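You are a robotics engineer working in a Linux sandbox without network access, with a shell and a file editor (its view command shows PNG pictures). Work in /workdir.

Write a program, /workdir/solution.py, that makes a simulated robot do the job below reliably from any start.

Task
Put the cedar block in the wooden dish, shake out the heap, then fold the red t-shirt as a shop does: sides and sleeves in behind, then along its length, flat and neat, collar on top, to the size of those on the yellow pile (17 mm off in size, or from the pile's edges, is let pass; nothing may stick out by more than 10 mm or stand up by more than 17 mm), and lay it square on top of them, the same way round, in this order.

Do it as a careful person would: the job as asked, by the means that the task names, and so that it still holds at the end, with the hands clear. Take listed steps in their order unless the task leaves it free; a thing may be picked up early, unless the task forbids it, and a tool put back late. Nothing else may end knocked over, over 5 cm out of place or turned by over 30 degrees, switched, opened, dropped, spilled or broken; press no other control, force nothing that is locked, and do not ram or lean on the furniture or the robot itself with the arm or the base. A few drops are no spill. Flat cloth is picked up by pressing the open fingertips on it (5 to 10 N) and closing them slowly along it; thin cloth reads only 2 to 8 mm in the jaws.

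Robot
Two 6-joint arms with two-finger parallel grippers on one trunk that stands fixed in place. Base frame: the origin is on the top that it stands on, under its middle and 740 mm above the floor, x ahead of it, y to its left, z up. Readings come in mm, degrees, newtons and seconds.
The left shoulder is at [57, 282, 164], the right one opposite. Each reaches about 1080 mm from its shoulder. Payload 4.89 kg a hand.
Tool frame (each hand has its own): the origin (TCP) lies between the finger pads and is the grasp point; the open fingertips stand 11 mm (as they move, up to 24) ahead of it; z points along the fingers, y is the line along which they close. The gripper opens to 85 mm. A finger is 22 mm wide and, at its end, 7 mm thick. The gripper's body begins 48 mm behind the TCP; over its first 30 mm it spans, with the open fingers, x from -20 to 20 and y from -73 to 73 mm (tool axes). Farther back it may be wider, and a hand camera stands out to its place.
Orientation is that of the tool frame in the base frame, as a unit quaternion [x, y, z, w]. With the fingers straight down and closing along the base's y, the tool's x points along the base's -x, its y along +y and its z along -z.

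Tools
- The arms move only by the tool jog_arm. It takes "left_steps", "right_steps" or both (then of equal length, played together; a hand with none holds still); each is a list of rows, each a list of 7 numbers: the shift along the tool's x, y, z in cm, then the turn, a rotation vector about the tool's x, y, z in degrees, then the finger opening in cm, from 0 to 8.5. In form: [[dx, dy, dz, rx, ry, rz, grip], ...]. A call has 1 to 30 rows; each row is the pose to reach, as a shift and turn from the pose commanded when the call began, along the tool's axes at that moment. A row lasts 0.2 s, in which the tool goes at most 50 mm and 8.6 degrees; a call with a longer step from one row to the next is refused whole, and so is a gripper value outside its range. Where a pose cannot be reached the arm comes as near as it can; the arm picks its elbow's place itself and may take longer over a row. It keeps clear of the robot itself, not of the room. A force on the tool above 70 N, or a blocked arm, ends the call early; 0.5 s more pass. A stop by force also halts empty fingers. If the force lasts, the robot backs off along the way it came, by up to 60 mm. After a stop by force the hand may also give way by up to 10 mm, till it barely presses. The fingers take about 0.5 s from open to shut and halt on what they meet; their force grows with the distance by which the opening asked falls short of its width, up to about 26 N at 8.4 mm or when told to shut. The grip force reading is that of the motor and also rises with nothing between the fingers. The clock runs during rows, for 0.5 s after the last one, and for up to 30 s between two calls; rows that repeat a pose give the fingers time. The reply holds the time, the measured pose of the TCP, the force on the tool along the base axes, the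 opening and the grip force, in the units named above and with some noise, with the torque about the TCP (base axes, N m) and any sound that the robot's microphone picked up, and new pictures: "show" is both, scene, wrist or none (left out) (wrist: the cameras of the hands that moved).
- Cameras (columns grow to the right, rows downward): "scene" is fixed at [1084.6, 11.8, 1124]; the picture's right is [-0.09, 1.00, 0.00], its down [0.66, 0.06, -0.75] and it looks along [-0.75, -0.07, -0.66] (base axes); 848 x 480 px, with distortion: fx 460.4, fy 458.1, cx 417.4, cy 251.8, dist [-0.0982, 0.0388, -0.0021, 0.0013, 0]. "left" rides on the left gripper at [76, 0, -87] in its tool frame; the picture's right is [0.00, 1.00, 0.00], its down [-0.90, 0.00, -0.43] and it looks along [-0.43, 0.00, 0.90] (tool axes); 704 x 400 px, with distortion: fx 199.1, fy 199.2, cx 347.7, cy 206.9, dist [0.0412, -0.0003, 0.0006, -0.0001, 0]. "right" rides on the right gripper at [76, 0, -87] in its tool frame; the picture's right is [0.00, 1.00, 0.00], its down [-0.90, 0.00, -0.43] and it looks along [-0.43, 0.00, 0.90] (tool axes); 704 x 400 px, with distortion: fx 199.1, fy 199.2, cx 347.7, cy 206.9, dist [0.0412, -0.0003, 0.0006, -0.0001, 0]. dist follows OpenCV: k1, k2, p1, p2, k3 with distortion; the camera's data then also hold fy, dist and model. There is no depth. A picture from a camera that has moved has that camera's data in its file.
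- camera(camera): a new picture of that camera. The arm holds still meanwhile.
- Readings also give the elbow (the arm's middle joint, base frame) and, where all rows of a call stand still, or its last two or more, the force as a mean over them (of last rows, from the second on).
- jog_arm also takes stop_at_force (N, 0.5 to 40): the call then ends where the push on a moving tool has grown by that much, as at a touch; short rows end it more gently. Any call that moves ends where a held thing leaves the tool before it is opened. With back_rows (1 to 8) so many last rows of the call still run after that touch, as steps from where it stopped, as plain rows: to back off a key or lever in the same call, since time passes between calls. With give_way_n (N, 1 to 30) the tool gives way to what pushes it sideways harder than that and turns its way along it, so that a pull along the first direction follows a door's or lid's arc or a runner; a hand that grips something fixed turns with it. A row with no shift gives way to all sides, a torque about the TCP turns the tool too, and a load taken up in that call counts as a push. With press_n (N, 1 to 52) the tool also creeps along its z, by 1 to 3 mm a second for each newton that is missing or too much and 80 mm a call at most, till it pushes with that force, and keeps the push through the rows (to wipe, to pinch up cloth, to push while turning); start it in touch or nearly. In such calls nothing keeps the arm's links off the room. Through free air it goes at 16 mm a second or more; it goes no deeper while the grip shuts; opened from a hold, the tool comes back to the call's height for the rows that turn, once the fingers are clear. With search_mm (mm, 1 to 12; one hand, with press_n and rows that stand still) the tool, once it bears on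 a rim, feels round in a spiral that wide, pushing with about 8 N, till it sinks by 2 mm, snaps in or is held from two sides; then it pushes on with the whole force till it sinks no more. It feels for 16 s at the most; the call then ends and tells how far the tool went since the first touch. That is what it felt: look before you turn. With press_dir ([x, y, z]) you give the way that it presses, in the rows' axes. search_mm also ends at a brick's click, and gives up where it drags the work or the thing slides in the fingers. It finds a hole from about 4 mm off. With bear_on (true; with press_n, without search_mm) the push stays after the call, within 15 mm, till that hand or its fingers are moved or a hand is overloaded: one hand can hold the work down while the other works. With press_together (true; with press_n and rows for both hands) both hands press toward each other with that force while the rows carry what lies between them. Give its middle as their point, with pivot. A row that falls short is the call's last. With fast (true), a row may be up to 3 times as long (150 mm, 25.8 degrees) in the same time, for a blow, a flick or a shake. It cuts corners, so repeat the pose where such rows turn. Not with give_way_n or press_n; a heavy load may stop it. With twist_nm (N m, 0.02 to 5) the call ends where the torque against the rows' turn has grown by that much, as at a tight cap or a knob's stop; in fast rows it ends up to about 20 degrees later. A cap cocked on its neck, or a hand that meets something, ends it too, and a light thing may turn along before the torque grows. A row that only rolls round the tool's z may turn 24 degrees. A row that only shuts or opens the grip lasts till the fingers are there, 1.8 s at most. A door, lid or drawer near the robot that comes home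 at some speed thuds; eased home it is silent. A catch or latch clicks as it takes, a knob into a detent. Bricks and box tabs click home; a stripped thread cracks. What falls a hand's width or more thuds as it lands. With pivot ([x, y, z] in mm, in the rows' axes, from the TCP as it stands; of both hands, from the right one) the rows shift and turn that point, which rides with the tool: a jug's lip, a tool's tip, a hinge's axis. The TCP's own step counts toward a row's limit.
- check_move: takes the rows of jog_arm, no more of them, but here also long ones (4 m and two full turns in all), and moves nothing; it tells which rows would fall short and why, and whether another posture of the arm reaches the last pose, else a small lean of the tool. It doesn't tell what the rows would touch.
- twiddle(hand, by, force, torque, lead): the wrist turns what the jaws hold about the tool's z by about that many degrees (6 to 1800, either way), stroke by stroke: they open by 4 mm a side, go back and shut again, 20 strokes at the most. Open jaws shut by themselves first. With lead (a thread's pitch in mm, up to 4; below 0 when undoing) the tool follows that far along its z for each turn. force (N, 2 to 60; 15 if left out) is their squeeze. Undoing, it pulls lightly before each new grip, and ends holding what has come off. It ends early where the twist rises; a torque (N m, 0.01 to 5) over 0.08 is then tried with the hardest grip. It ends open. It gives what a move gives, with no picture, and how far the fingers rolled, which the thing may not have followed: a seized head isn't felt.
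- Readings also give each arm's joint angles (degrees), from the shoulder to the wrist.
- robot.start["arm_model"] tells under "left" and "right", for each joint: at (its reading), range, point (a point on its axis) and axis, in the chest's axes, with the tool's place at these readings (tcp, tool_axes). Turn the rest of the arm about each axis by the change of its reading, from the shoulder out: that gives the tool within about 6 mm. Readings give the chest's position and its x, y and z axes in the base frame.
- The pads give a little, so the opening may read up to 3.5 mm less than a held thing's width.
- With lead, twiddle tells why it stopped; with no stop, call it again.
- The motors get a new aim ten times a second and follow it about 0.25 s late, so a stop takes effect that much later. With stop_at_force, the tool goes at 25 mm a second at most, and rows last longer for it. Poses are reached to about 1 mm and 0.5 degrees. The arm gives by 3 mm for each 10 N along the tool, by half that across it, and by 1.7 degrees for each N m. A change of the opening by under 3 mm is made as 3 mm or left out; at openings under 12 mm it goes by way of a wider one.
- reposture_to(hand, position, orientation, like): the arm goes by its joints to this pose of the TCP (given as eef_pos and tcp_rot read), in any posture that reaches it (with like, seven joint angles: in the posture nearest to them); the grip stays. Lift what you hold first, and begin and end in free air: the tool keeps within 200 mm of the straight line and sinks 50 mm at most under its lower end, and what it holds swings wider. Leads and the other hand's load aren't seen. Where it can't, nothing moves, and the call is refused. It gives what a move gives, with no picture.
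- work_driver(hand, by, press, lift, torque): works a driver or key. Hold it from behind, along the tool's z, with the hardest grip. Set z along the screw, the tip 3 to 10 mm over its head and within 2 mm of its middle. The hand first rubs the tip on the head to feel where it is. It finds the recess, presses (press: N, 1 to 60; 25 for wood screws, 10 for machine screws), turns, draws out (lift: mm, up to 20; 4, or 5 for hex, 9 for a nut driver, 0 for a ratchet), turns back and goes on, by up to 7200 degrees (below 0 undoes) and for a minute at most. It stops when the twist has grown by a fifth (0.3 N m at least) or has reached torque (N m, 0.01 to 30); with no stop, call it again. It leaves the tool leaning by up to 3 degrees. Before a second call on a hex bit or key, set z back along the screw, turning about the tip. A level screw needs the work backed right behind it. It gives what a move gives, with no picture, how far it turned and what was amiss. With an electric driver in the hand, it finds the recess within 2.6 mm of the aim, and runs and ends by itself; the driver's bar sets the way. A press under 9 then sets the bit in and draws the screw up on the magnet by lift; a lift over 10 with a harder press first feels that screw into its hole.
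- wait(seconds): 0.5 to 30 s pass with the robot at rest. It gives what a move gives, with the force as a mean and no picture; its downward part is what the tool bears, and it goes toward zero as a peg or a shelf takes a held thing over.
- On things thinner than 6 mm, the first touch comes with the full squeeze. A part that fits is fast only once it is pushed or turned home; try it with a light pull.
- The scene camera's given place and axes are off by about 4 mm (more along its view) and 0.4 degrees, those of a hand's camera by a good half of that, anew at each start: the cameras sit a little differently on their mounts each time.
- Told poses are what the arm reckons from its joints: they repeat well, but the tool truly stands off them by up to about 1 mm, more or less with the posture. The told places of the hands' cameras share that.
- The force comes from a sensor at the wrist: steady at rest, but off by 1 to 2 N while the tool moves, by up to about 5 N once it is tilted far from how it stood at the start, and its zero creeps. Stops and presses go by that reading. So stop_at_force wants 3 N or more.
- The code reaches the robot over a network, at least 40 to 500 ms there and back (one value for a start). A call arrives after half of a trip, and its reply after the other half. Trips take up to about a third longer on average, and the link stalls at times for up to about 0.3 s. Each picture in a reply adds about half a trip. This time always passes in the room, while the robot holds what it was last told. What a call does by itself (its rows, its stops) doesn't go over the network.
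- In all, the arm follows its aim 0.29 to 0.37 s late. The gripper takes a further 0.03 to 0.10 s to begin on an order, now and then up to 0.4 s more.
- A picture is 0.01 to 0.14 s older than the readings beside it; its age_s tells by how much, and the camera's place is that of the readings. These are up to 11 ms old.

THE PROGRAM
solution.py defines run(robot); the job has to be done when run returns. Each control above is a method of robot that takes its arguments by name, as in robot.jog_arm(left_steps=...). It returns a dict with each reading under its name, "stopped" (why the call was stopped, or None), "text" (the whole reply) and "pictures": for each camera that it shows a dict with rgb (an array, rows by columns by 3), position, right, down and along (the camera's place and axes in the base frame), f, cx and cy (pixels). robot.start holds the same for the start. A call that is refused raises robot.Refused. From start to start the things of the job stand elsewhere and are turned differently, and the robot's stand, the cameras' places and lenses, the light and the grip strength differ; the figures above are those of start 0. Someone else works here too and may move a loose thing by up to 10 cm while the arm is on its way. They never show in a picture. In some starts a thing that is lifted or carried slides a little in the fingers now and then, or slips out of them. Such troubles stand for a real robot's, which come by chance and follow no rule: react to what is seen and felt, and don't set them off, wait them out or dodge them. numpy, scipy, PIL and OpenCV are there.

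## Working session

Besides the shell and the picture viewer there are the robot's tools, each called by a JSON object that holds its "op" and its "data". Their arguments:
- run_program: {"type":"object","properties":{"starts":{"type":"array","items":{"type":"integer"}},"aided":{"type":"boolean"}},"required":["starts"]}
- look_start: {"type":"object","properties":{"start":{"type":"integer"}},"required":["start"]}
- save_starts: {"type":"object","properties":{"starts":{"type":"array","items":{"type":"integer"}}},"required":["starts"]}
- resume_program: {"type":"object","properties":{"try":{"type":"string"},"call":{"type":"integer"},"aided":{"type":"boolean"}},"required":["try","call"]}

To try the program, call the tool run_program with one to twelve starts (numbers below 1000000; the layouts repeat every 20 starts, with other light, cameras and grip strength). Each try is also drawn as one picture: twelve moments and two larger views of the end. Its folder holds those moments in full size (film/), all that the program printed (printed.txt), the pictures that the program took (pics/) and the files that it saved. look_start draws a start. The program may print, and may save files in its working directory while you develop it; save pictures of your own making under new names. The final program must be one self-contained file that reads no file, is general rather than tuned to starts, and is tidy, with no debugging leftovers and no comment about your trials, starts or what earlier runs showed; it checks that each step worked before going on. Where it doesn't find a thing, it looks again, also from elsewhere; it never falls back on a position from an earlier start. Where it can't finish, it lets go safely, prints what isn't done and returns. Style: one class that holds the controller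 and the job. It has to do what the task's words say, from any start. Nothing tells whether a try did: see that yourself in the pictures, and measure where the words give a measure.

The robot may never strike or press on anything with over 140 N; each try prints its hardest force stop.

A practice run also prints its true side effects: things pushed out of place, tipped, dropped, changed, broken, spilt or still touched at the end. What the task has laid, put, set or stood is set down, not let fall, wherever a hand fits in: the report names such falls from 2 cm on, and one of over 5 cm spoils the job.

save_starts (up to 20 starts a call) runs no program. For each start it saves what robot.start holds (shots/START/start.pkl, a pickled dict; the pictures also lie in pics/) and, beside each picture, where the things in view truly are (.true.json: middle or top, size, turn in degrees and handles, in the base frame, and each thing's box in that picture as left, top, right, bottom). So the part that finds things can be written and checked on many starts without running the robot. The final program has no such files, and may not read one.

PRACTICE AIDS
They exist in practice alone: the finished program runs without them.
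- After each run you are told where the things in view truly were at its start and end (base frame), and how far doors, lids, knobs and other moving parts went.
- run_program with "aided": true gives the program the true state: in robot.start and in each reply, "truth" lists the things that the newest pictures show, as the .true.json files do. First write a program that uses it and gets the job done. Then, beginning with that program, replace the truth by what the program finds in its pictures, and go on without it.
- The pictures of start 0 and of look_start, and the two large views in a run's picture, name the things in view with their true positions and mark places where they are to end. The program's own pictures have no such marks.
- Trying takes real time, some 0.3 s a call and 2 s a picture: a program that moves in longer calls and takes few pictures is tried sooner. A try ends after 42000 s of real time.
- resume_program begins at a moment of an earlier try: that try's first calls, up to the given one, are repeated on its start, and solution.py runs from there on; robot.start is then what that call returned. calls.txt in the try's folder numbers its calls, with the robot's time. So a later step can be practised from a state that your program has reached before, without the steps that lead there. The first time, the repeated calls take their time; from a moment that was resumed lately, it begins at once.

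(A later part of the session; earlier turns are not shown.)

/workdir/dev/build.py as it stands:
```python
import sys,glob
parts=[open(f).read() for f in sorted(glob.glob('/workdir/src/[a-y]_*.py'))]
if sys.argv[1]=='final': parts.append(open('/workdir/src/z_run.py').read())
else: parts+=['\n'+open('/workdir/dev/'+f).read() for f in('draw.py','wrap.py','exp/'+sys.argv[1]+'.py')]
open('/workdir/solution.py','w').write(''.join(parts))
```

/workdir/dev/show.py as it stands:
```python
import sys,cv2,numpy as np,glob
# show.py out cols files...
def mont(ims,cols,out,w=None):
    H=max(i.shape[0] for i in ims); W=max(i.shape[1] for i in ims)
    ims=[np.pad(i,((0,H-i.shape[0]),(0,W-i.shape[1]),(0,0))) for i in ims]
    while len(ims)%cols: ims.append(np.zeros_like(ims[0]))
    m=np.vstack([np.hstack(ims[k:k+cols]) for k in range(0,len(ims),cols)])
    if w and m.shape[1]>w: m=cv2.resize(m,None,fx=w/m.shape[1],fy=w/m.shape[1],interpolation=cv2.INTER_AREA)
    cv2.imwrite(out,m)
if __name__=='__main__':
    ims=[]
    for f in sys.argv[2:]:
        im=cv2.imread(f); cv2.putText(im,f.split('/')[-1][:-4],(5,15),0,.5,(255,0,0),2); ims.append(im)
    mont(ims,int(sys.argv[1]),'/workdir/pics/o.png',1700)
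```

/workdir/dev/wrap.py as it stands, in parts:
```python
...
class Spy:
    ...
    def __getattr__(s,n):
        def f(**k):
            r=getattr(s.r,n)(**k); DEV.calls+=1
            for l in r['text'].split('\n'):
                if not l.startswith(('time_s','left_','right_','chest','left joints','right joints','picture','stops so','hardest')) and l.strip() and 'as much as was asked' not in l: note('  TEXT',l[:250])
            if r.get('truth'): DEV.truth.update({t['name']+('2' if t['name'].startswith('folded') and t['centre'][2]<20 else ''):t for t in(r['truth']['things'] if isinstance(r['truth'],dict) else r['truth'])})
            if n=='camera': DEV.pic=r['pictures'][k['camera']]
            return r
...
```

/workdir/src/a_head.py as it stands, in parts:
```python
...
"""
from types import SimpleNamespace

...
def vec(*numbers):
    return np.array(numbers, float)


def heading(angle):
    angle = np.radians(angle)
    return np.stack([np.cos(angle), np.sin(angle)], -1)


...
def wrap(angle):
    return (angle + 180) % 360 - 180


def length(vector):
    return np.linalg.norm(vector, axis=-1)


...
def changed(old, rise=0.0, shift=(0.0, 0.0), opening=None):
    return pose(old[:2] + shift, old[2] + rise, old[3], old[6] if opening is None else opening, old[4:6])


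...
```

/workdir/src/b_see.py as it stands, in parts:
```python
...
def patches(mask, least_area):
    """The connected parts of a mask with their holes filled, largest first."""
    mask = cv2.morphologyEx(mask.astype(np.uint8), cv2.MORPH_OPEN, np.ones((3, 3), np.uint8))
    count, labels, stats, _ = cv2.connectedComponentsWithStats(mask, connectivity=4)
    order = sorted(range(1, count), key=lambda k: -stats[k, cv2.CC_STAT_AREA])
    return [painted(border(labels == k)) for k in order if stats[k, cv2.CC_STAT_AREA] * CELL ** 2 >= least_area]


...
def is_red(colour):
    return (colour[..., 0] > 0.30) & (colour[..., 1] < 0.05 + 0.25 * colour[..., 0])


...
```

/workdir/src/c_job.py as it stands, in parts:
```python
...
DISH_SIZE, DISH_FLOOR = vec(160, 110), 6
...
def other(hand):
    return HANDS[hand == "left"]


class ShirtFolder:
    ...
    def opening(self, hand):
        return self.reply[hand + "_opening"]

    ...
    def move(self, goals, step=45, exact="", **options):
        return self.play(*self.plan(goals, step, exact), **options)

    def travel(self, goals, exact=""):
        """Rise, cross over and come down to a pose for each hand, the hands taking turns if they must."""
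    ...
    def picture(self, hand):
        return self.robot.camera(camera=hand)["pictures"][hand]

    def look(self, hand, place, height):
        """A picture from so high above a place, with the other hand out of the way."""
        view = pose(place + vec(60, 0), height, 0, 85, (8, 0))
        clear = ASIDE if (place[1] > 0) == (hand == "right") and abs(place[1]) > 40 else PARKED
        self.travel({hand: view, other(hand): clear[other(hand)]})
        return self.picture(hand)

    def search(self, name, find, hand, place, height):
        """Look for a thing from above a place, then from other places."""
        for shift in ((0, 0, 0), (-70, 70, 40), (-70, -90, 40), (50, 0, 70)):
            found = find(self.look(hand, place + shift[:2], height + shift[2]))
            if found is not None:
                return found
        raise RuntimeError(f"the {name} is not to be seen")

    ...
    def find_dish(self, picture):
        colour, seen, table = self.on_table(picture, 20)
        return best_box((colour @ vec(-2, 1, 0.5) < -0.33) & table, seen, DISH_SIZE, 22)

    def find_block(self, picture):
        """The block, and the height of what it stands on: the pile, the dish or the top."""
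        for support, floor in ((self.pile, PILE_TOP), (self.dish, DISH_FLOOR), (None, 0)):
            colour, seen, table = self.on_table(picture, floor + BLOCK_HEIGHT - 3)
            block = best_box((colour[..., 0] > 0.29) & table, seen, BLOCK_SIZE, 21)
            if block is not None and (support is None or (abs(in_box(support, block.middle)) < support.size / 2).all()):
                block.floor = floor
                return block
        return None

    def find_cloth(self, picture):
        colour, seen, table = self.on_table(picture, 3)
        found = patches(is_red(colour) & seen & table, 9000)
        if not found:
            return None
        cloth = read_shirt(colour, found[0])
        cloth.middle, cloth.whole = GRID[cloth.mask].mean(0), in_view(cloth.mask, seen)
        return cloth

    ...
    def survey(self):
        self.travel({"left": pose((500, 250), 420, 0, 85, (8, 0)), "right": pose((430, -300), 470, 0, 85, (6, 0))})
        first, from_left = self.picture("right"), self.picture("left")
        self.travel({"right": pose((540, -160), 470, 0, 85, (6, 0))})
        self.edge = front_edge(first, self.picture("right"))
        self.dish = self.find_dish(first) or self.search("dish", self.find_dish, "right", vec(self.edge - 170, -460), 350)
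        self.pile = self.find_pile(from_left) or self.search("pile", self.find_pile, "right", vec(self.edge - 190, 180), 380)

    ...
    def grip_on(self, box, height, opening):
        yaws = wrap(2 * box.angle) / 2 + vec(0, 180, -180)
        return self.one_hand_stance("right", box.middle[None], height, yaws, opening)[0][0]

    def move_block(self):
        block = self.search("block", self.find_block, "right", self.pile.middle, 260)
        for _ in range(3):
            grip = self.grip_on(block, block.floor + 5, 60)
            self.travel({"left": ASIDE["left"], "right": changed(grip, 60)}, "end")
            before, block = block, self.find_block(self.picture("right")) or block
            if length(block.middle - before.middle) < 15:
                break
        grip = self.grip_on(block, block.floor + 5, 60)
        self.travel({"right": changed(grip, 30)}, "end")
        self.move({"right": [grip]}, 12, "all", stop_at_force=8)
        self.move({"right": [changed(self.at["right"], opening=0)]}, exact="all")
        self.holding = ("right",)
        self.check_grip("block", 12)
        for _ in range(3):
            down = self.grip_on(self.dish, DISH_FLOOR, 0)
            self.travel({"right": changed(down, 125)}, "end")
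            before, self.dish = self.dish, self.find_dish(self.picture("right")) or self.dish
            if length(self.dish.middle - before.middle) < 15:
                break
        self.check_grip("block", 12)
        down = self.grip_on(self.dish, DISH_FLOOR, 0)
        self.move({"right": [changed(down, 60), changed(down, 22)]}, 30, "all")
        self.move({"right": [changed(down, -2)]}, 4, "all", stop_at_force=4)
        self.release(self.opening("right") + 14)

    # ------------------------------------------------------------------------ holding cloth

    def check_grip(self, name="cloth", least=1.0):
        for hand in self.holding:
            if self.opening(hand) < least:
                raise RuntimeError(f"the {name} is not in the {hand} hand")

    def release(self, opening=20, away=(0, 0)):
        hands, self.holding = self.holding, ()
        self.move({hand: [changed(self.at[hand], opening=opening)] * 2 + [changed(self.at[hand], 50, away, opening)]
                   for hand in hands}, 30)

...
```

```bash
cd /workdir; for k in 10 19 2; do echo == $k; cut -c1-260 runs/014_start$k/log.txt | grep -v '^  \( \|File\)'; done; grep -h TEXT runs/014*/log.txt | cut -c16-200 | sort | uniq -c; python3 dev/show.py 4 runs/014*/v*.jpg
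```

```text
== 10
  2     3     5   TEXT taken
  3     3     6   TEXT taken
  5     5     9   TEXT taken
  5     5     9 find_dish {'middle': [277, -492], 'angle': 164.3, 'size': [165, 117]}
  5     5     9 find_pile None
  7    10    13   TEXT taken
  7    10    13 find_pile None
  8    10    15   TEXT right hand out of reach, approached as far as the arm can: row 3 (row 3: the arm would meet the other arm; short by 26.0 mm and 3.0 degrees)
  8    12    15 Traceback (most recent call last):
RuntimeError: an arm fell short of its pose

== 19
  2     2     3   TEXT taken
  3     2     3   TEXT taken
  5     4     6   TEXT taken
  5     4     6 find_dish {'middle': [428, -477], 'angle': 160.3, 'size': [176, 128]}
  5     4     6 find_pile {'middle': [399, 118], 'angle': 187.1, 'size': [223, 194]}
  5     4     6 edge 570.0
  5     4     6 == move_block
  7     6     9   TEXT taken
  7     6     9 find_block {'middle': [411, 115], 'angle': 111.0, 'size': [66, 36], 'floor': 42}
  9    10    12   TEXT taken
  9    10    12 find_block {'middle': [410, 119], 'angle': 111.8, 'size': [67, 35], 'floor': 42}
 12    14    18 setback: the block is not in the right hand
 12    14    18 release l[520, 570, 280, 0, 0, 0] o=85.3 F[0, 0, 1] r[411, 119, 58, -68, 0, 0] o=0.0 F[0, 0, 0]
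 15    20    23   TEXT taken
 15    20    23 find_dish {'middle': [431, -484], 'angle': 158.2, 'size': [166, 116]}
 16    20    24   TEXT taken
 16    20    24 find_block None
 16    20    24 == move_block
 18    24    29   TEXT taken
 18    24    29 find_block {'middle': [349, 124], 'angle': 104.0, 'size': [66, 37], 'floor': 42}
 20    29    33   TEXT taken
 20    29    33 find_block {'middle': [348, 129], 'angle': 104.0, 'size': [67, 35], 'floor': 42}
 25    38    45   TEXT taken
 25    38    45 find_dish None
 27    42    50 release l[520, 570, 280, 0, 0, 0] o=85.3 F[1, 0, 1] r[432, -484, 11, -22, 0, 0] o=34.8 F[0, 0, 1]
 30    46    54   TEXT taken
 30    46    54 find_dish {'middle': [431, -484], 'angle': 159.1, 'size': [164, 117]}
 31    46    55   TEXT taken
 31    46    55 find_block {'middle': [433, -485], 'angle': 157.6, 'size': [72, 46], 'floor': 6}
 31    46    55 {'name': 'cedar block', 'centre': [434.0, -485.0, 14.0], 'size': [65.0, 35.0, 18.0], 'yaw': 158.0, 'tilt': 0, 'foot_top_z': [5.0, 23.0]} {'name': 'wooden dish', 'centre': [433.0, -483.0, 12.0], 'size': [110.0, 160.0, 24.0], 'yaw': 68.0, 'tilt':
 33    49    58   TEXT taken
 33    49    58 cloth top0.00 hem0.37 ov0.16 w26 dn CUT {'lies_open': 0.21, 'top_z': 107, 'own_corners': [[117, 165, 2], [59, 158, 2], [12, 256, 1], [107, 88, 1]], 'neck': [-51, 165, 2]}
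 35    51    61   TEXT taken
 35    51    61 cloth top0.00 hem0.45 ov0.23 w31 dn whole {'lies_open': 0.21, 'top_z': 107, 'own_corners': [[117, 165, 2], [59, 158, 2], [12, 256, 1], [107, 88, 1]], 'neck': [-51, 165, 2]}
== 2
  2     2     3   TEXT taken
  3     2     4   TEXT taken
  5     5     8   TEXT taken
  5     5     8 find_dish {'middle': [494, -512], 'angle': 172.1, 'size': [165, 113]}
  5     5     8 find_pile {'middle': [453, 226], 'angle': 181.3, 'size': [222, 187]}
  5     5     8 edge 626.0
  5     5     8 == move_block
  7     9    12   TEXT taken
  7     9    12 find_block {'middle': [475, 229], 'angle': 106.4, 'size': [64, 35], 'floor': 42}
  9    13    15   TEXT taken
  9    13    15 find_block {'middle': [470, 228], 'angle': 107.1, 'size': [67, 35], 'floor': 42}
 14    24    30   TEXT taken
 14    24    30 find_dish None
 16    29    36 release l[520, 570, 280, 0, 0, 0] o=85.1 F[0, 0, 0] r[494, -512, 6, -8, 0, 0] o=34.8 F[0, 0, 1]
 19    33    40   TEXT taken
 19    33    40 find_dish {'middle': [499, -515], 'angle': 172.1, 'size': [152, 112]}
 20    33    41   TEXT taken
 20    33    41 find_block {'middle': [497, -511], 'angle': 170.5, 'size': [72, 47], 'floor': 6}
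 20    33    41 {'name': 'cedar block', 'centre': [492.0, -512.0, 14.0], 'size': [65.0, 35.0, 18.0], 'yaw': 172.0, 'tilt': 0, 'foot_top_z': [5.0, 23.0]} {'name': 'wooden dish', 'centre': [490.0, -513.0, 12.0], 'size': [110.0, 160.0, 24.0], 'yaw': 82.0, 'tilt':
 22    37    45   TEXT taken
 22    37    45 cloth top0.00 hem0.37 ov0.23 w33 dn whole {'lies_open': 0.2, 'top_z': 107, 'own_corners': [[247, 100, 2], [188, 96, 2], [145, 196, 1], [234, 23, 1]], 'neck': [79, 107, 2]}
      1    TEXT right hand out of reach, approached as far as the arm can: row 3 (row 3: the arm would meet the other arm; short by 26.0 mm and 3.0 degrees)
     76    TEXT taken
```

View /workdir/pics/o.png

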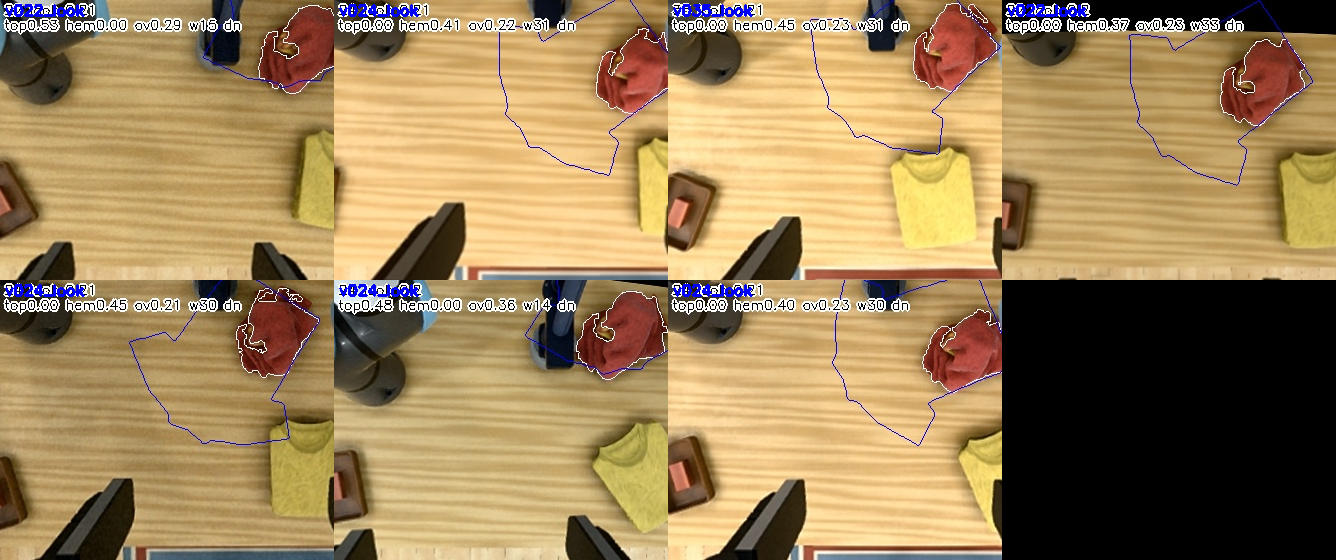

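```bash
cd /workdir; python3 - <<'EOF'
s=open('src/c_job.py').read()
s=s.replace('''        self.travel({hand: view, other(hand): clear[other(hand)]})
        return self.picture(hand)''','''        with suppress(RuntimeError):
            self.travel({hand: view, other(hand): clear[other(hand)]})
        return self.picture(hand)''')
s=s.replace('''self.search("pile", self.find_pile, "right", vec(self.edge - 190, 180), 380)''','''self.search("pile", self.find_pile, "left", vec(self.edge - 170, 230), 380)''')
s=s.replace('(colour[..., 0] > 0.29)','(colour[..., 0] > 0.33)')
a=s.index('''        for _ in range(3):
            down = self.grip_on'''); b=s.index('    # ------------------------------------------------------------------------ holding cloth')
s=s[:a]+'''        for _ in range(4):
            down = self.grip_on(self.dish, DISH_FLOOR, 0)
            self.travel({"right": changed(down, 120, 85 * heading(down[3]))})
            self.check_grip("block", 12)
            before, self.dish = self.dish, self.find_dish(self.picture("right")) or self.dish
            if length(self.dish.middle - before.middle) > 20:
                continue
            down = self.grip_on(self.dish, DISH_FLOOR, 0)
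            self.move({"right": [changed(down, 70), changed(down, 30)]}, 30, "end")
            self.move({"right": [changed(down, -2)]}, 4, "all", stop_at_force=4)
            if self.at["right"][2] < DISH_FLOOR + 14:
                break
        self.release(self.opening("right") + 14)

'''+s[b:]
s=s.replace('''found = patches(is_red(colour) & seen & table, 9000)''','''found = patches(ndimage.binary_closing(is_red(colour) & seen & table, iterations=2), 9000)''')
open('src/c_job.py','w').write(s)
s=open('src/a_head.py').read()
s=s.replace('from types','from contextlib import suppress\nfrom types')
open('src/a_head.py','w').write(s)
s=open('dev/wrap.py').read()
s=s.replace("'stops so',","'stops so','taken',")
open('dev/wrap.py','w').write(s)
s=open('dev/show.py').read()
s=s.replace("cv2.putText(im,f.split('/')[-1][:-4],(5,15),0,.5,(255,0,0),2)","cv2.putText(im,f.split('/')[-2].split('_')[-1] if '/v' in f else f.split('/')[-1][:-4],(5,im.shape[0]-6),0,.5,(255,0,0),2)")
open('dev/show.py','w').write(s)
EOF
python3 dev/build.py unfold; python3 dev/dry.py '[0,10]' 0
```

```text
0 ok 138 3
    ['move_block', 'draw_out', 'open_up', 'relayF', 'relayT'] ['[183, -298, 120]', '[171, -52, 90]'] []
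10 ok 154 4
    ['move_block', 'draw_out', 'open_up', 'relayF', 'relayT'] ['[150, -265, 158]', '[81, -40, 98]'] []
```

{"op": "run_program", "data": {"starts": [0,1,2,4,6,8,9,10,13,14,17,19], "aided": true}}

```text
start 0: the program ran to its end; ended at 208 s after 63 calls; force stops 0; side effects: child tee is still touched; picture: runs/015_start0/film.png
truly, at the start (base frame, mm): cedar block middle [489.0, 259.0, 51.0], turned 94.0 degrees; wooden dish top [442.0, -495.0, 5.0], turned 85.0 degrees; red t-shirt middle [159.0, 197.0, 31.0], its own corners (two of the hem, then the upper outer ends) [[227.0, 200.0, 2.0], [169.0, 195.0, 2.0], [124.0, 295.0, 1.0], [214.0, 123.0, 1.0]], the middle of its top edge [59.0, 205.0, 2.0], 20% lying open; folded child t-shirt middle [471.0, 262.0, 31.0], turned 80.0 degrees; folded child t-shirt middle [474.0, 265.0, 10.0], turned 78.0 degrees
truly, at the end (base frame, mm): cedar block middle [440.0, -495.0, 14.0], turned 175.0 degrees; wooden dish top [442.0, -495.0, 5.0], turned 85.0 degrees; red t-shirt middle [449.0, 119.0, 226.0], its own corners (two of the hem, then the upper outer ends) [[452.0, 76.0, 489.0], [365.0, 35.0, 222.0], [506.0, 117.0, 8.0], [372.0, 175.0, 184.0]], the middle of its top edge [444.0, 189.0, 84.0], 15% lying open
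FAIL RuntimeError('the cloth is not in the right hand') 208 2559

start 1: the program ran to its end; ended at 237 s after 93 calls; force stops 0; side effects: none; picture: runs/015_start1/film.png
truly, at the start (base frame, mm): cedar block middle [435.0, 156.0, 51.0], turned 109.0 degrees; wooden dish top [473.0, -518.0, 5.0], turned 71.0 degrees; red t-shirt middle [134.0, 201.0, 31.0], its own corners (two of the hem, then the upper outer ends) [[201.0, 194.0, 2.0], [142.0, 198.0, 2.0], [113.0, 303.0, 1.0], [178.0, 120.0, 1.0]], the middle of its top edge [35.0, 224.0, 2.0], 21% lying open; folded child t-shirt middle [417.0, 155.0, 31.0], turned 95.0 degrees; folded child t-shirt middle [419.0, 158.0, 10.0], turned 93.0 degrees
truly, at the end (base frame, mm): cedar block middle [476.0, -519.0, 14.0], turned 162.0 degrees; wooden dish top [473.0, -518.0, 5.0], turned 71.0 degrees; red t-shirt middle [253.0, -106.0, 5.0], its own corners (two of the hem, then the upper outer ends) [[245.0, -371.0, 3.0], [4.0, -195.0, 15.0], [135.0, 107.0, 1.0], [400.0, -131.0, 1.0]], the middle of its top edge [374.0, 41.0, 22.0], 90% lying open; wooden dish middle [473.0, -518.0, 12.0], turned 71.0 degrees; project board middle [230.0, -60.0, -273.0], turned 90.0 degrees
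FAIL RuntimeError('the shirt does not come to lie flat') 237 3050

start 2: the program ran to its end; ended at 252 s after 75 calls; force stops 0; side effects: none; picture: runs/015_start2/film.png
truly, at the start (base frame, mm): cedar block middle [471.0, 230.0, 51.0], turned 107.0 degrees; wooden dish top [490.0, -513.0, 5.0], turned 82.0 degrees; red t-shirt middle [179.0, 98.0, 31.0], its own corners (two of the hem, then the upper outer ends) [[247.0, 100.0, 2.0], [188.0, 96.0, 2.0], [145.0, 196.0, 1.0], [234.0, 23.0, 1.0]], the middle of its top edge [79.0, 107.0, 2.0], 20% lying open; folded child t-shirt middle [453.0, 229.0, 31.0], turned 93.0 degrees; folded child t-shirt middle [455.0, 232.0, 10.0], turned 91.0 degrees
truly, at the end (base frame, mm): cedar block middle [491.0, -512.0, 14.0], turned 172.0 degrees; wooden dish top [490.0, -513.0, 5.0], turned 82.0 degrees; red t-shirt middle [308.0, -46.0, 4.0], its own corners (two of the hem, then the upper outer ends) [[525.0, -208.0, 2.0], [539.0, 113.0, 3.0], [232.0, 187.0, 10.0], [231.0, -234.0, 17.0]], the middle of its top edge [111.0, -30.0, 2.0], 95% lying open; folded child t-shirt middle [453.0, 229.0, 31.0], turned 93.0 degrees; folded child t-shirt middle [455.0, 232.0, 10.0], turned 91.0 degrees
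ok 252 3083

start 4: the program ran to its end; ended at 311 s after 98 calls; force stops 0; side effects: none; picture: runs/015_start4/film.png
truly, at the start (base frame, mm): cedar block middle [439.0, 212.0, 51.0], turned 103.0 degrees; wooden dish top [491.0, -527.0, 5.0], turned 108.0 degrees; red t-shirt middle [109.0, 134.0, 31.0], its own corners (two of the hem, then the upper outer ends) [[172.0, 157.0, 2.0], [118.0, 135.0, 1.0], [46.0, 217.0, 1.0], [183.0, 80.0, 1.0]], the middle of its top edge [10.0, 112.0, 2.0], 21% lying open; folded child t-shirt middle [421.0, 212.0, 31.0], turned 89.0 degrees; folded child t-shirt middle [424.0, 215.0, 10.0], turned 87.0 degrees
truly, at the end (base frame, mm): cedar block middle [490.0, -527.0, 14.0], turned -162.0 degrees; wooden dish top [491.0, -527.0, 5.0], turned 108.0 degrees; red t-shirt middle [335.0, -193.0, 4.0], its own corners (two of the hem, then the upper outer ends) [[597.0, -197.0, 2.0], [422.0, 41.0, 17.0], [156.0, -42.0, 10.0], [364.0, -457.0, 5.0]], the middle of its top edge [165.0, -293.0, 2.0], 95% lying open; folded child t-shirt middle [421.0, 212.0, 31.0], turned 89.0 degrees; folded child t-shirt middle [424.0, 215.0, 10.0], turned 87.0 degrees
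ok 311 3439

start 6: the program ran to its end; ended at 169 s after 65 calls; force stops 5, the hardest at 117 N; side effects: tee pile is still touched; child tee is still touched; picture: runs/015_start6/film.png
truly, at the start (base frame, mm): cedar block middle [311.0, 221.0, 51.0], turned 138.0 degrees; wooden dish top [325.0, -501.0, 5.0], turned 101.0 degrees; red t-shirt middle [-25.0, 161.0, 31.0], its own corners (two of the hem, then the upper outer ends) [[41.0, 147.0, 2.0], [-17.0, 156.0, 2.0], [-37.0, 264.0, 1.0], [11.0, 75.0, 1.0]], the middle of its top edge [-121.0, 192.0, 2.0], 20% lying open; folded child t-shirt middle [296.0, 211.0, 31.0], turned 123.0 degrees
truly, at the end (base frame, mm): cedar block middle [323.0, -505.0, 14.0], turned 10.0 degrees; wooden dish top [325.0, -501.0, 5.0], turned 101.0 degrees; red t-shirt middle [136.0, 172.0, 27.0], its own corners (two of the hem, then the upper outer ends) [[126.0, 117.0, 20.0], [267.0, 262.0, 53.0], [308.0, 202.0, 48.0], [155.0, 106.0, 20.0]], the middle of its top edge [194.0, 129.0, 38.0], 30% lying open; folded child t-shirt middle [301.0, 204.0, 10.0], turned 119.0 degrees; folded child t-shirt middle [303.0, 195.0, 31.0], turned 119.0 degrees; project board middle [80.0, -10.0, -273.0], turned 90.0 degrees
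FAIL RuntimeError('the shirt does not come to lie flat') 169 1923

start 8: the program ran to its end; ended at 306 s after 114 calls; force stops 0; side effects: none; picture: runs/015_start8/film.png
truly, at the start (base frame, mm): cedar block middle [466.0, 214.0, 51.0], turned 74.0 degrees; wooden dish top [479.0, -528.0, 5.0], turned 89.0 degrees; red t-shirt middle [102.0, 175.0, 31.0], its own corners (two of the hem, then the upper outer ends) [[168.0, 162.0, 2.0], [110.0, 171.0, 2.0], [90.0, 277.0, 1.0], [139.0, 90.0, 1.0]], the middle of its top edge [5.0, 205.0, 2.0], 21% lying open; folded child t-shirt middle [450.0, 224.0, 31.0], turned 60.0 degrees; folded child t-shirt middle [454.0, 225.0, 10.0], turned 58.0 degrees
truly, at the end (base frame, mm): cedar block middle [478.0, -527.0, 14.0], turned 0.0 degrees; wooden dish top [479.0, -528.0, 5.0], turned 89.0 degrees; red t-shirt middle [335.0, -159.0, 5.0], its own corners (two of the hem, then the upper outer ends) [[587.0, -233.0, 5.0], [460.0, 56.0, 2.0], [176.0, 42.0, 5.0], [328.0, -415.0, 14.0]], the middle of its top edge [322.0, -166.0, 6.0], 73% lying open; wooden dish middle [479.0, -528.0, 12.0], turned 89.0 degrees; folded child t-shirt middle [450.0, 224.0, 31.0], turned 60.0 degrees; folded child t-shirt middle [454.0, 225.0, 10.0], turned 58.0 degrees
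FAIL RuntimeError('the shirt does not come to lie flat') 306 3735

start 9: the program ran to its end; ended at 125 s after 98 calls; force stops 0; side effects: none; picture: runs/015_start9/film.png
truly, at the start (base frame, mm): cedar block middle [458.0, 291.0, 51.0], turned 125.0 degrees; wooden dish top [445.0, -482.0, 5.0], turned 108.0 degrees; red t-shirt middle [153.0, 196.0, 30.0], its own corners (two of the hem, then the upper outer ends) [[217.0, 176.0, 2.0], [161.0, 191.0, 1.0], [152.0, 299.0, 1.0], [180.0, 107.0, 1.0]], the middle of its top edge [60.0, 237.0, 2.0], 21% lying open; folded child t-shirt middle [441.0, 285.0, 31.0], turned 111.0 degrees; folded child t-shirt middle [443.0, 289.0, 10.0], turned 110.0 degrees
truly, at the end (base frame, mm): cedar block middle [446.0, -481.0, 14.0], turned -162.0 degrees; wooden dish top [445.0, -482.0, 5.0], turned 108.0 degrees; red t-shirt middle [214.0, -200.0, 9.0], its own corners (two of the hem, then the upper outer ends) [[233.0, -195.0, 2.0], [307.0, -434.0, 6.0], [417.0, -157.0, 24.0], [173.0, -124.0, 1.0]], the middle of its top edge [243.0, -72.0, 3.0], 52% lying open; wooden dish middle [445.0, -482.0, 12.0], turned 108.0 degrees; project board middle [230.0, -60.0, -273.0], turned 90.0 degrees
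FAIL AttributeError("'NoneType' object has no attribute 'mask'") 125 1731

start 10: the program ran to its end; ended at 80 s after 36 calls; force stops 0; side effects: none; picture: runs/015_start10/film.png
truly, at the start (base frame, mm): cedar block middle [319.0, 327.0, 51.0], turned 126.0 degrees; wooden dish top [280.0, -494.0, 5.0], turned 74.0 degrees; red t-shirt middle [6.0, 150.0, 31.0], its own corners (two of the hem, then the upper outer ends) [[73.0, 158.0, 2.0], [15.0, 149.0, 1.0], [-37.0, 244.0, 1.0], [67.0, 80.0, 1.0]], the middle of its top edge [-95.0, 150.0, 2.0], 20% lying open; folded child t-shirt middle [302.0, 320.0, 31.0], turned 111.0 degrees; folded child t-shirt middle [304.0, 324.0, 10.0], turned 110.0 degrees
truly, at the end (base frame, mm): cedar block middle [282.0, -494.0, 14.0], turned 164.0 degrees; wooden dish top [280.0, -494.0, 5.0], turned 74.0 degrees; red t-shirt middle [233.0, 80.0, 16.0], its own corners (two of the hem, then the upper outer ends) [[322.0, -39.0, 8.0], [408.0, 209.0, 4.0], [404.0, 119.0, 1.0], [99.0, 6.0, 29.0]], the middle of its top edge [193.0, 98.0, 2.0], 40% lying open; folded child t-shirt middle [302.0, 320.0, 31.0], turned 111.0 degrees; folded child t-shirt middle [304.0, 324.0, 10.0], turned 110.0 degrees
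FAIL Refused('row 1 steps farther than a row can; nothing moved') 80 853

start 13: the program ran to its end; ended at 247 s after 76 calls; force stops 0; side effects: none; picture: runs/015_start13/film.png
truly, at the start (base frame, mm): cedar block middle [462.0, 146.0, 51.0], turned 87.0 degrees; wooden dish top [455.0, -487.0, 5.0], turned 126.0 degrees; red t-shirt middle [178.0, 212.0, 31.0], its own corners (two of the hem, then the upper outer ends) [[243.0, 229.0, 2.0], [187.0, 212.0, 2.0], [123.0, 300.0, 1.0], [247.0, 151.0, 1.0]], the middle of its top edge [78.0, 199.0, 2.0], 20% lying open; folded child t-shirt middle [445.0, 151.0, 31.0], turned 73.0 degrees; folded child t-shirt middle [449.0, 153.0, 10.0], turned 71.0 degrees; wooden dish middle [455.0, -487.0, 12.0], turned 126.0 degrees
truly, at the end (base frame, mm): cedar block middle [454.0, -482.0, 14.0], turned -144.0 degrees; wooden dish top [455.0, -487.0, 5.0], turned 126.0 degrees; red t-shirt middle [344.0, -207.0, 4.0], its own corners (two of the hem, then the upper outer ends) [[605.0, -253.0, 3.0], [487.0, 29.0, 8.0], [226.0, -65.0, 19.0], [348.0, -462.0, 6.0]], the middle of its top edge [164.0, -281.0, 2.0], 94% lying open; folded child t-shirt middle [445.0, 151.0, 31.0], turned 73.0 degrees; folded child t-shirt middle [449.0, 153.0, 10.0], turned 71.0 degrees
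ok 247 2886

start 14: the program ran to its end; ended at 240 s after 75 calls; force stops 0; side effects: none; picture: runs/015_start14/film.png
truly, at the start (base frame, mm): cedar block middle [330.0, 275.0, 51.0], turned 95.0 degrees; wooden dish top [363.0, -505.0, 5.0], turned 120.0 degrees; red t-shirt middle [6.0, 198.0, 31.0], its own corners (two of the hem, then the upper outer ends) [[74.0, 194.0, 2.0], [15.0, 195.0, 2.0], [-19.0, 299.0, 1.0], [54.0, 119.0, 1.0]], the middle of its top edge [-93.0, 216.0, 2.0], 21% lying open; folded child t-shirt middle [312.0, 278.0, 31.0], turned 81.0 degrees; folded child t-shirt middle [315.0, 280.0, 10.0], turned 80.0 degrees
truly, at the end (base frame, mm): cedar block middle [363.0, -508.0, 14.0], turned -150.0 degrees; wooden dish top [363.0, -505.0, 5.0], turned 120.0 degrees; red t-shirt middle [262.0, -37.0, 4.0], its own corners (two of the hem, then the upper outer ends) [[487.0, -194.0, 10.0], [489.0, 129.0, 3.0], [214.0, 96.0, 20.0], [180.0, -242.0, 8.0]], the middle of its top edge [62.0, -31.0, 2.0], 91% lying open; folded child t-shirt middle [312.0, 278.0, 31.0], turned 81.0 degrees; folded child t-shirt middle [315.0, 280.0, 10.0], turned 80.0 degrees
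ok 240 3013

start 17: the program ran to its end; ended at 229 s after 114 calls; force stops 0; side effects: none; picture: runs/015_start17/film.png
truly, at the start (base frame, mm): cedar block middle [427.0, 295.0, 51.0], turned 88.0 degrees; wooden dish top [440.0, -479.0, 5.0], turned 103.0 degrees; red t-shirt middle [162.0, 105.0, 31.0], its own corners (two of the hem, then the upper outer ends) [[229.0, 97.0, 2.0], [170.0, 102.0, 2.0], [142.0, 207.0, 1.0], [204.0, 23.0, 1.0]], the middle of its top edge [63.0, 129.0, 2.0], 21% lying open; folded child t-shirt middle [410.0, 300.0, 31.0], turned 73.0 degrees; folded child t-shirt middle [414.0, 302.0, 10.0], turned 72.0 degrees
truly, at the end (base frame, mm): cedar block middle [441.0, -484.0, 14.0], turned -166.0 degrees; wooden dish top [440.0, -479.0, 5.0], turned 103.0 degrees; red t-shirt middle [290.0, -148.0, 4.0], its own corners (two of the hem, then the upper outer ends) [[51.0, -246.0, 14.0], [295.0, -411.0, 15.0], [552.0, -187.0, 1.0], [151.0, 71.0, 5.0]], the middle of its top edge [396.0, 16.0, 6.0], 96% lying open; wooden dish middle [440.0, -479.0, 12.0], turned 103.0 degrees; white one-by-two window frame middle [332.0, -368.0, -248.0], turned 90.0 degrees; yellow one-by-two brick middle [331.0, -431.0, -257.0], turned 90.0 degrees; blue one-by-two brick middle [331.0, -308.0, -257.0], turned 88.0 degrees; white one-by-two window frame middle [333.0, -241.0, -248.0], turned 93.0 degrees; project board middle [230.0, -60.0, -273.0], turned 90.0 degrees
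FAIL AttributeError("'NoneType' object has no attribute 'mask'") 229 2575

start 19: the program ran to its end; ended at 236 s after 81 calls; force stops 0; side effects: none; picture: runs/015_start19/film.png
truly, at the start (base frame, mm): cedar block middle [414.0, 117.0, 51.0], turned 111.0 degrees; wooden dish top [433.0, -483.0, 5.0], turned 68.0 degrees; red t-shirt middle [50.0, 160.0, 31.0], its own corners (two of the hem, then the upper outer ends) [[117.0, 165.0, 2.0], [59.0, 158.0, 2.0], [12.0, 256.0, 1.0], [107.0, 88.0, 1.0]], the middle of its top edge [-51.0, 165.0, 2.0], 21% lying open; folded child t-shirt middle [396.0, 114.0, 31.0], turned 97.0 degrees; folded child t-shirt middle [399.0, 118.0, 10.0], turned 95.0 degrees; wooden dish middle [433.0, -483.0, 12.0], turned 68.0 degrees
truly, at the end (base frame, mm): cedar block middle [431.0, -479.0, 14.0], turned 161.0 degrees; wooden dish top [433.0, -483.0, 5.0], turned 68.0 degrees; red t-shirt middle [332.0, -184.0, 5.0], its own corners (two of the hem, then the upper outer ends) [[589.0, -222.0, 8.0], [466.0, 31.0, 22.0], [198.0, -45.0, 1.0], [348.0, -400.0, 1.0]], the middle of its top edge [162.0, -263.0, 4.0], 91% lying open; folded child t-shirt middle [396.0, 114.0, 31.0], turned 97.0 degrees; folded child t-shirt middle [399.0, 118.0, 10.0], turned 95.0 degrees
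ok 236 3074
```

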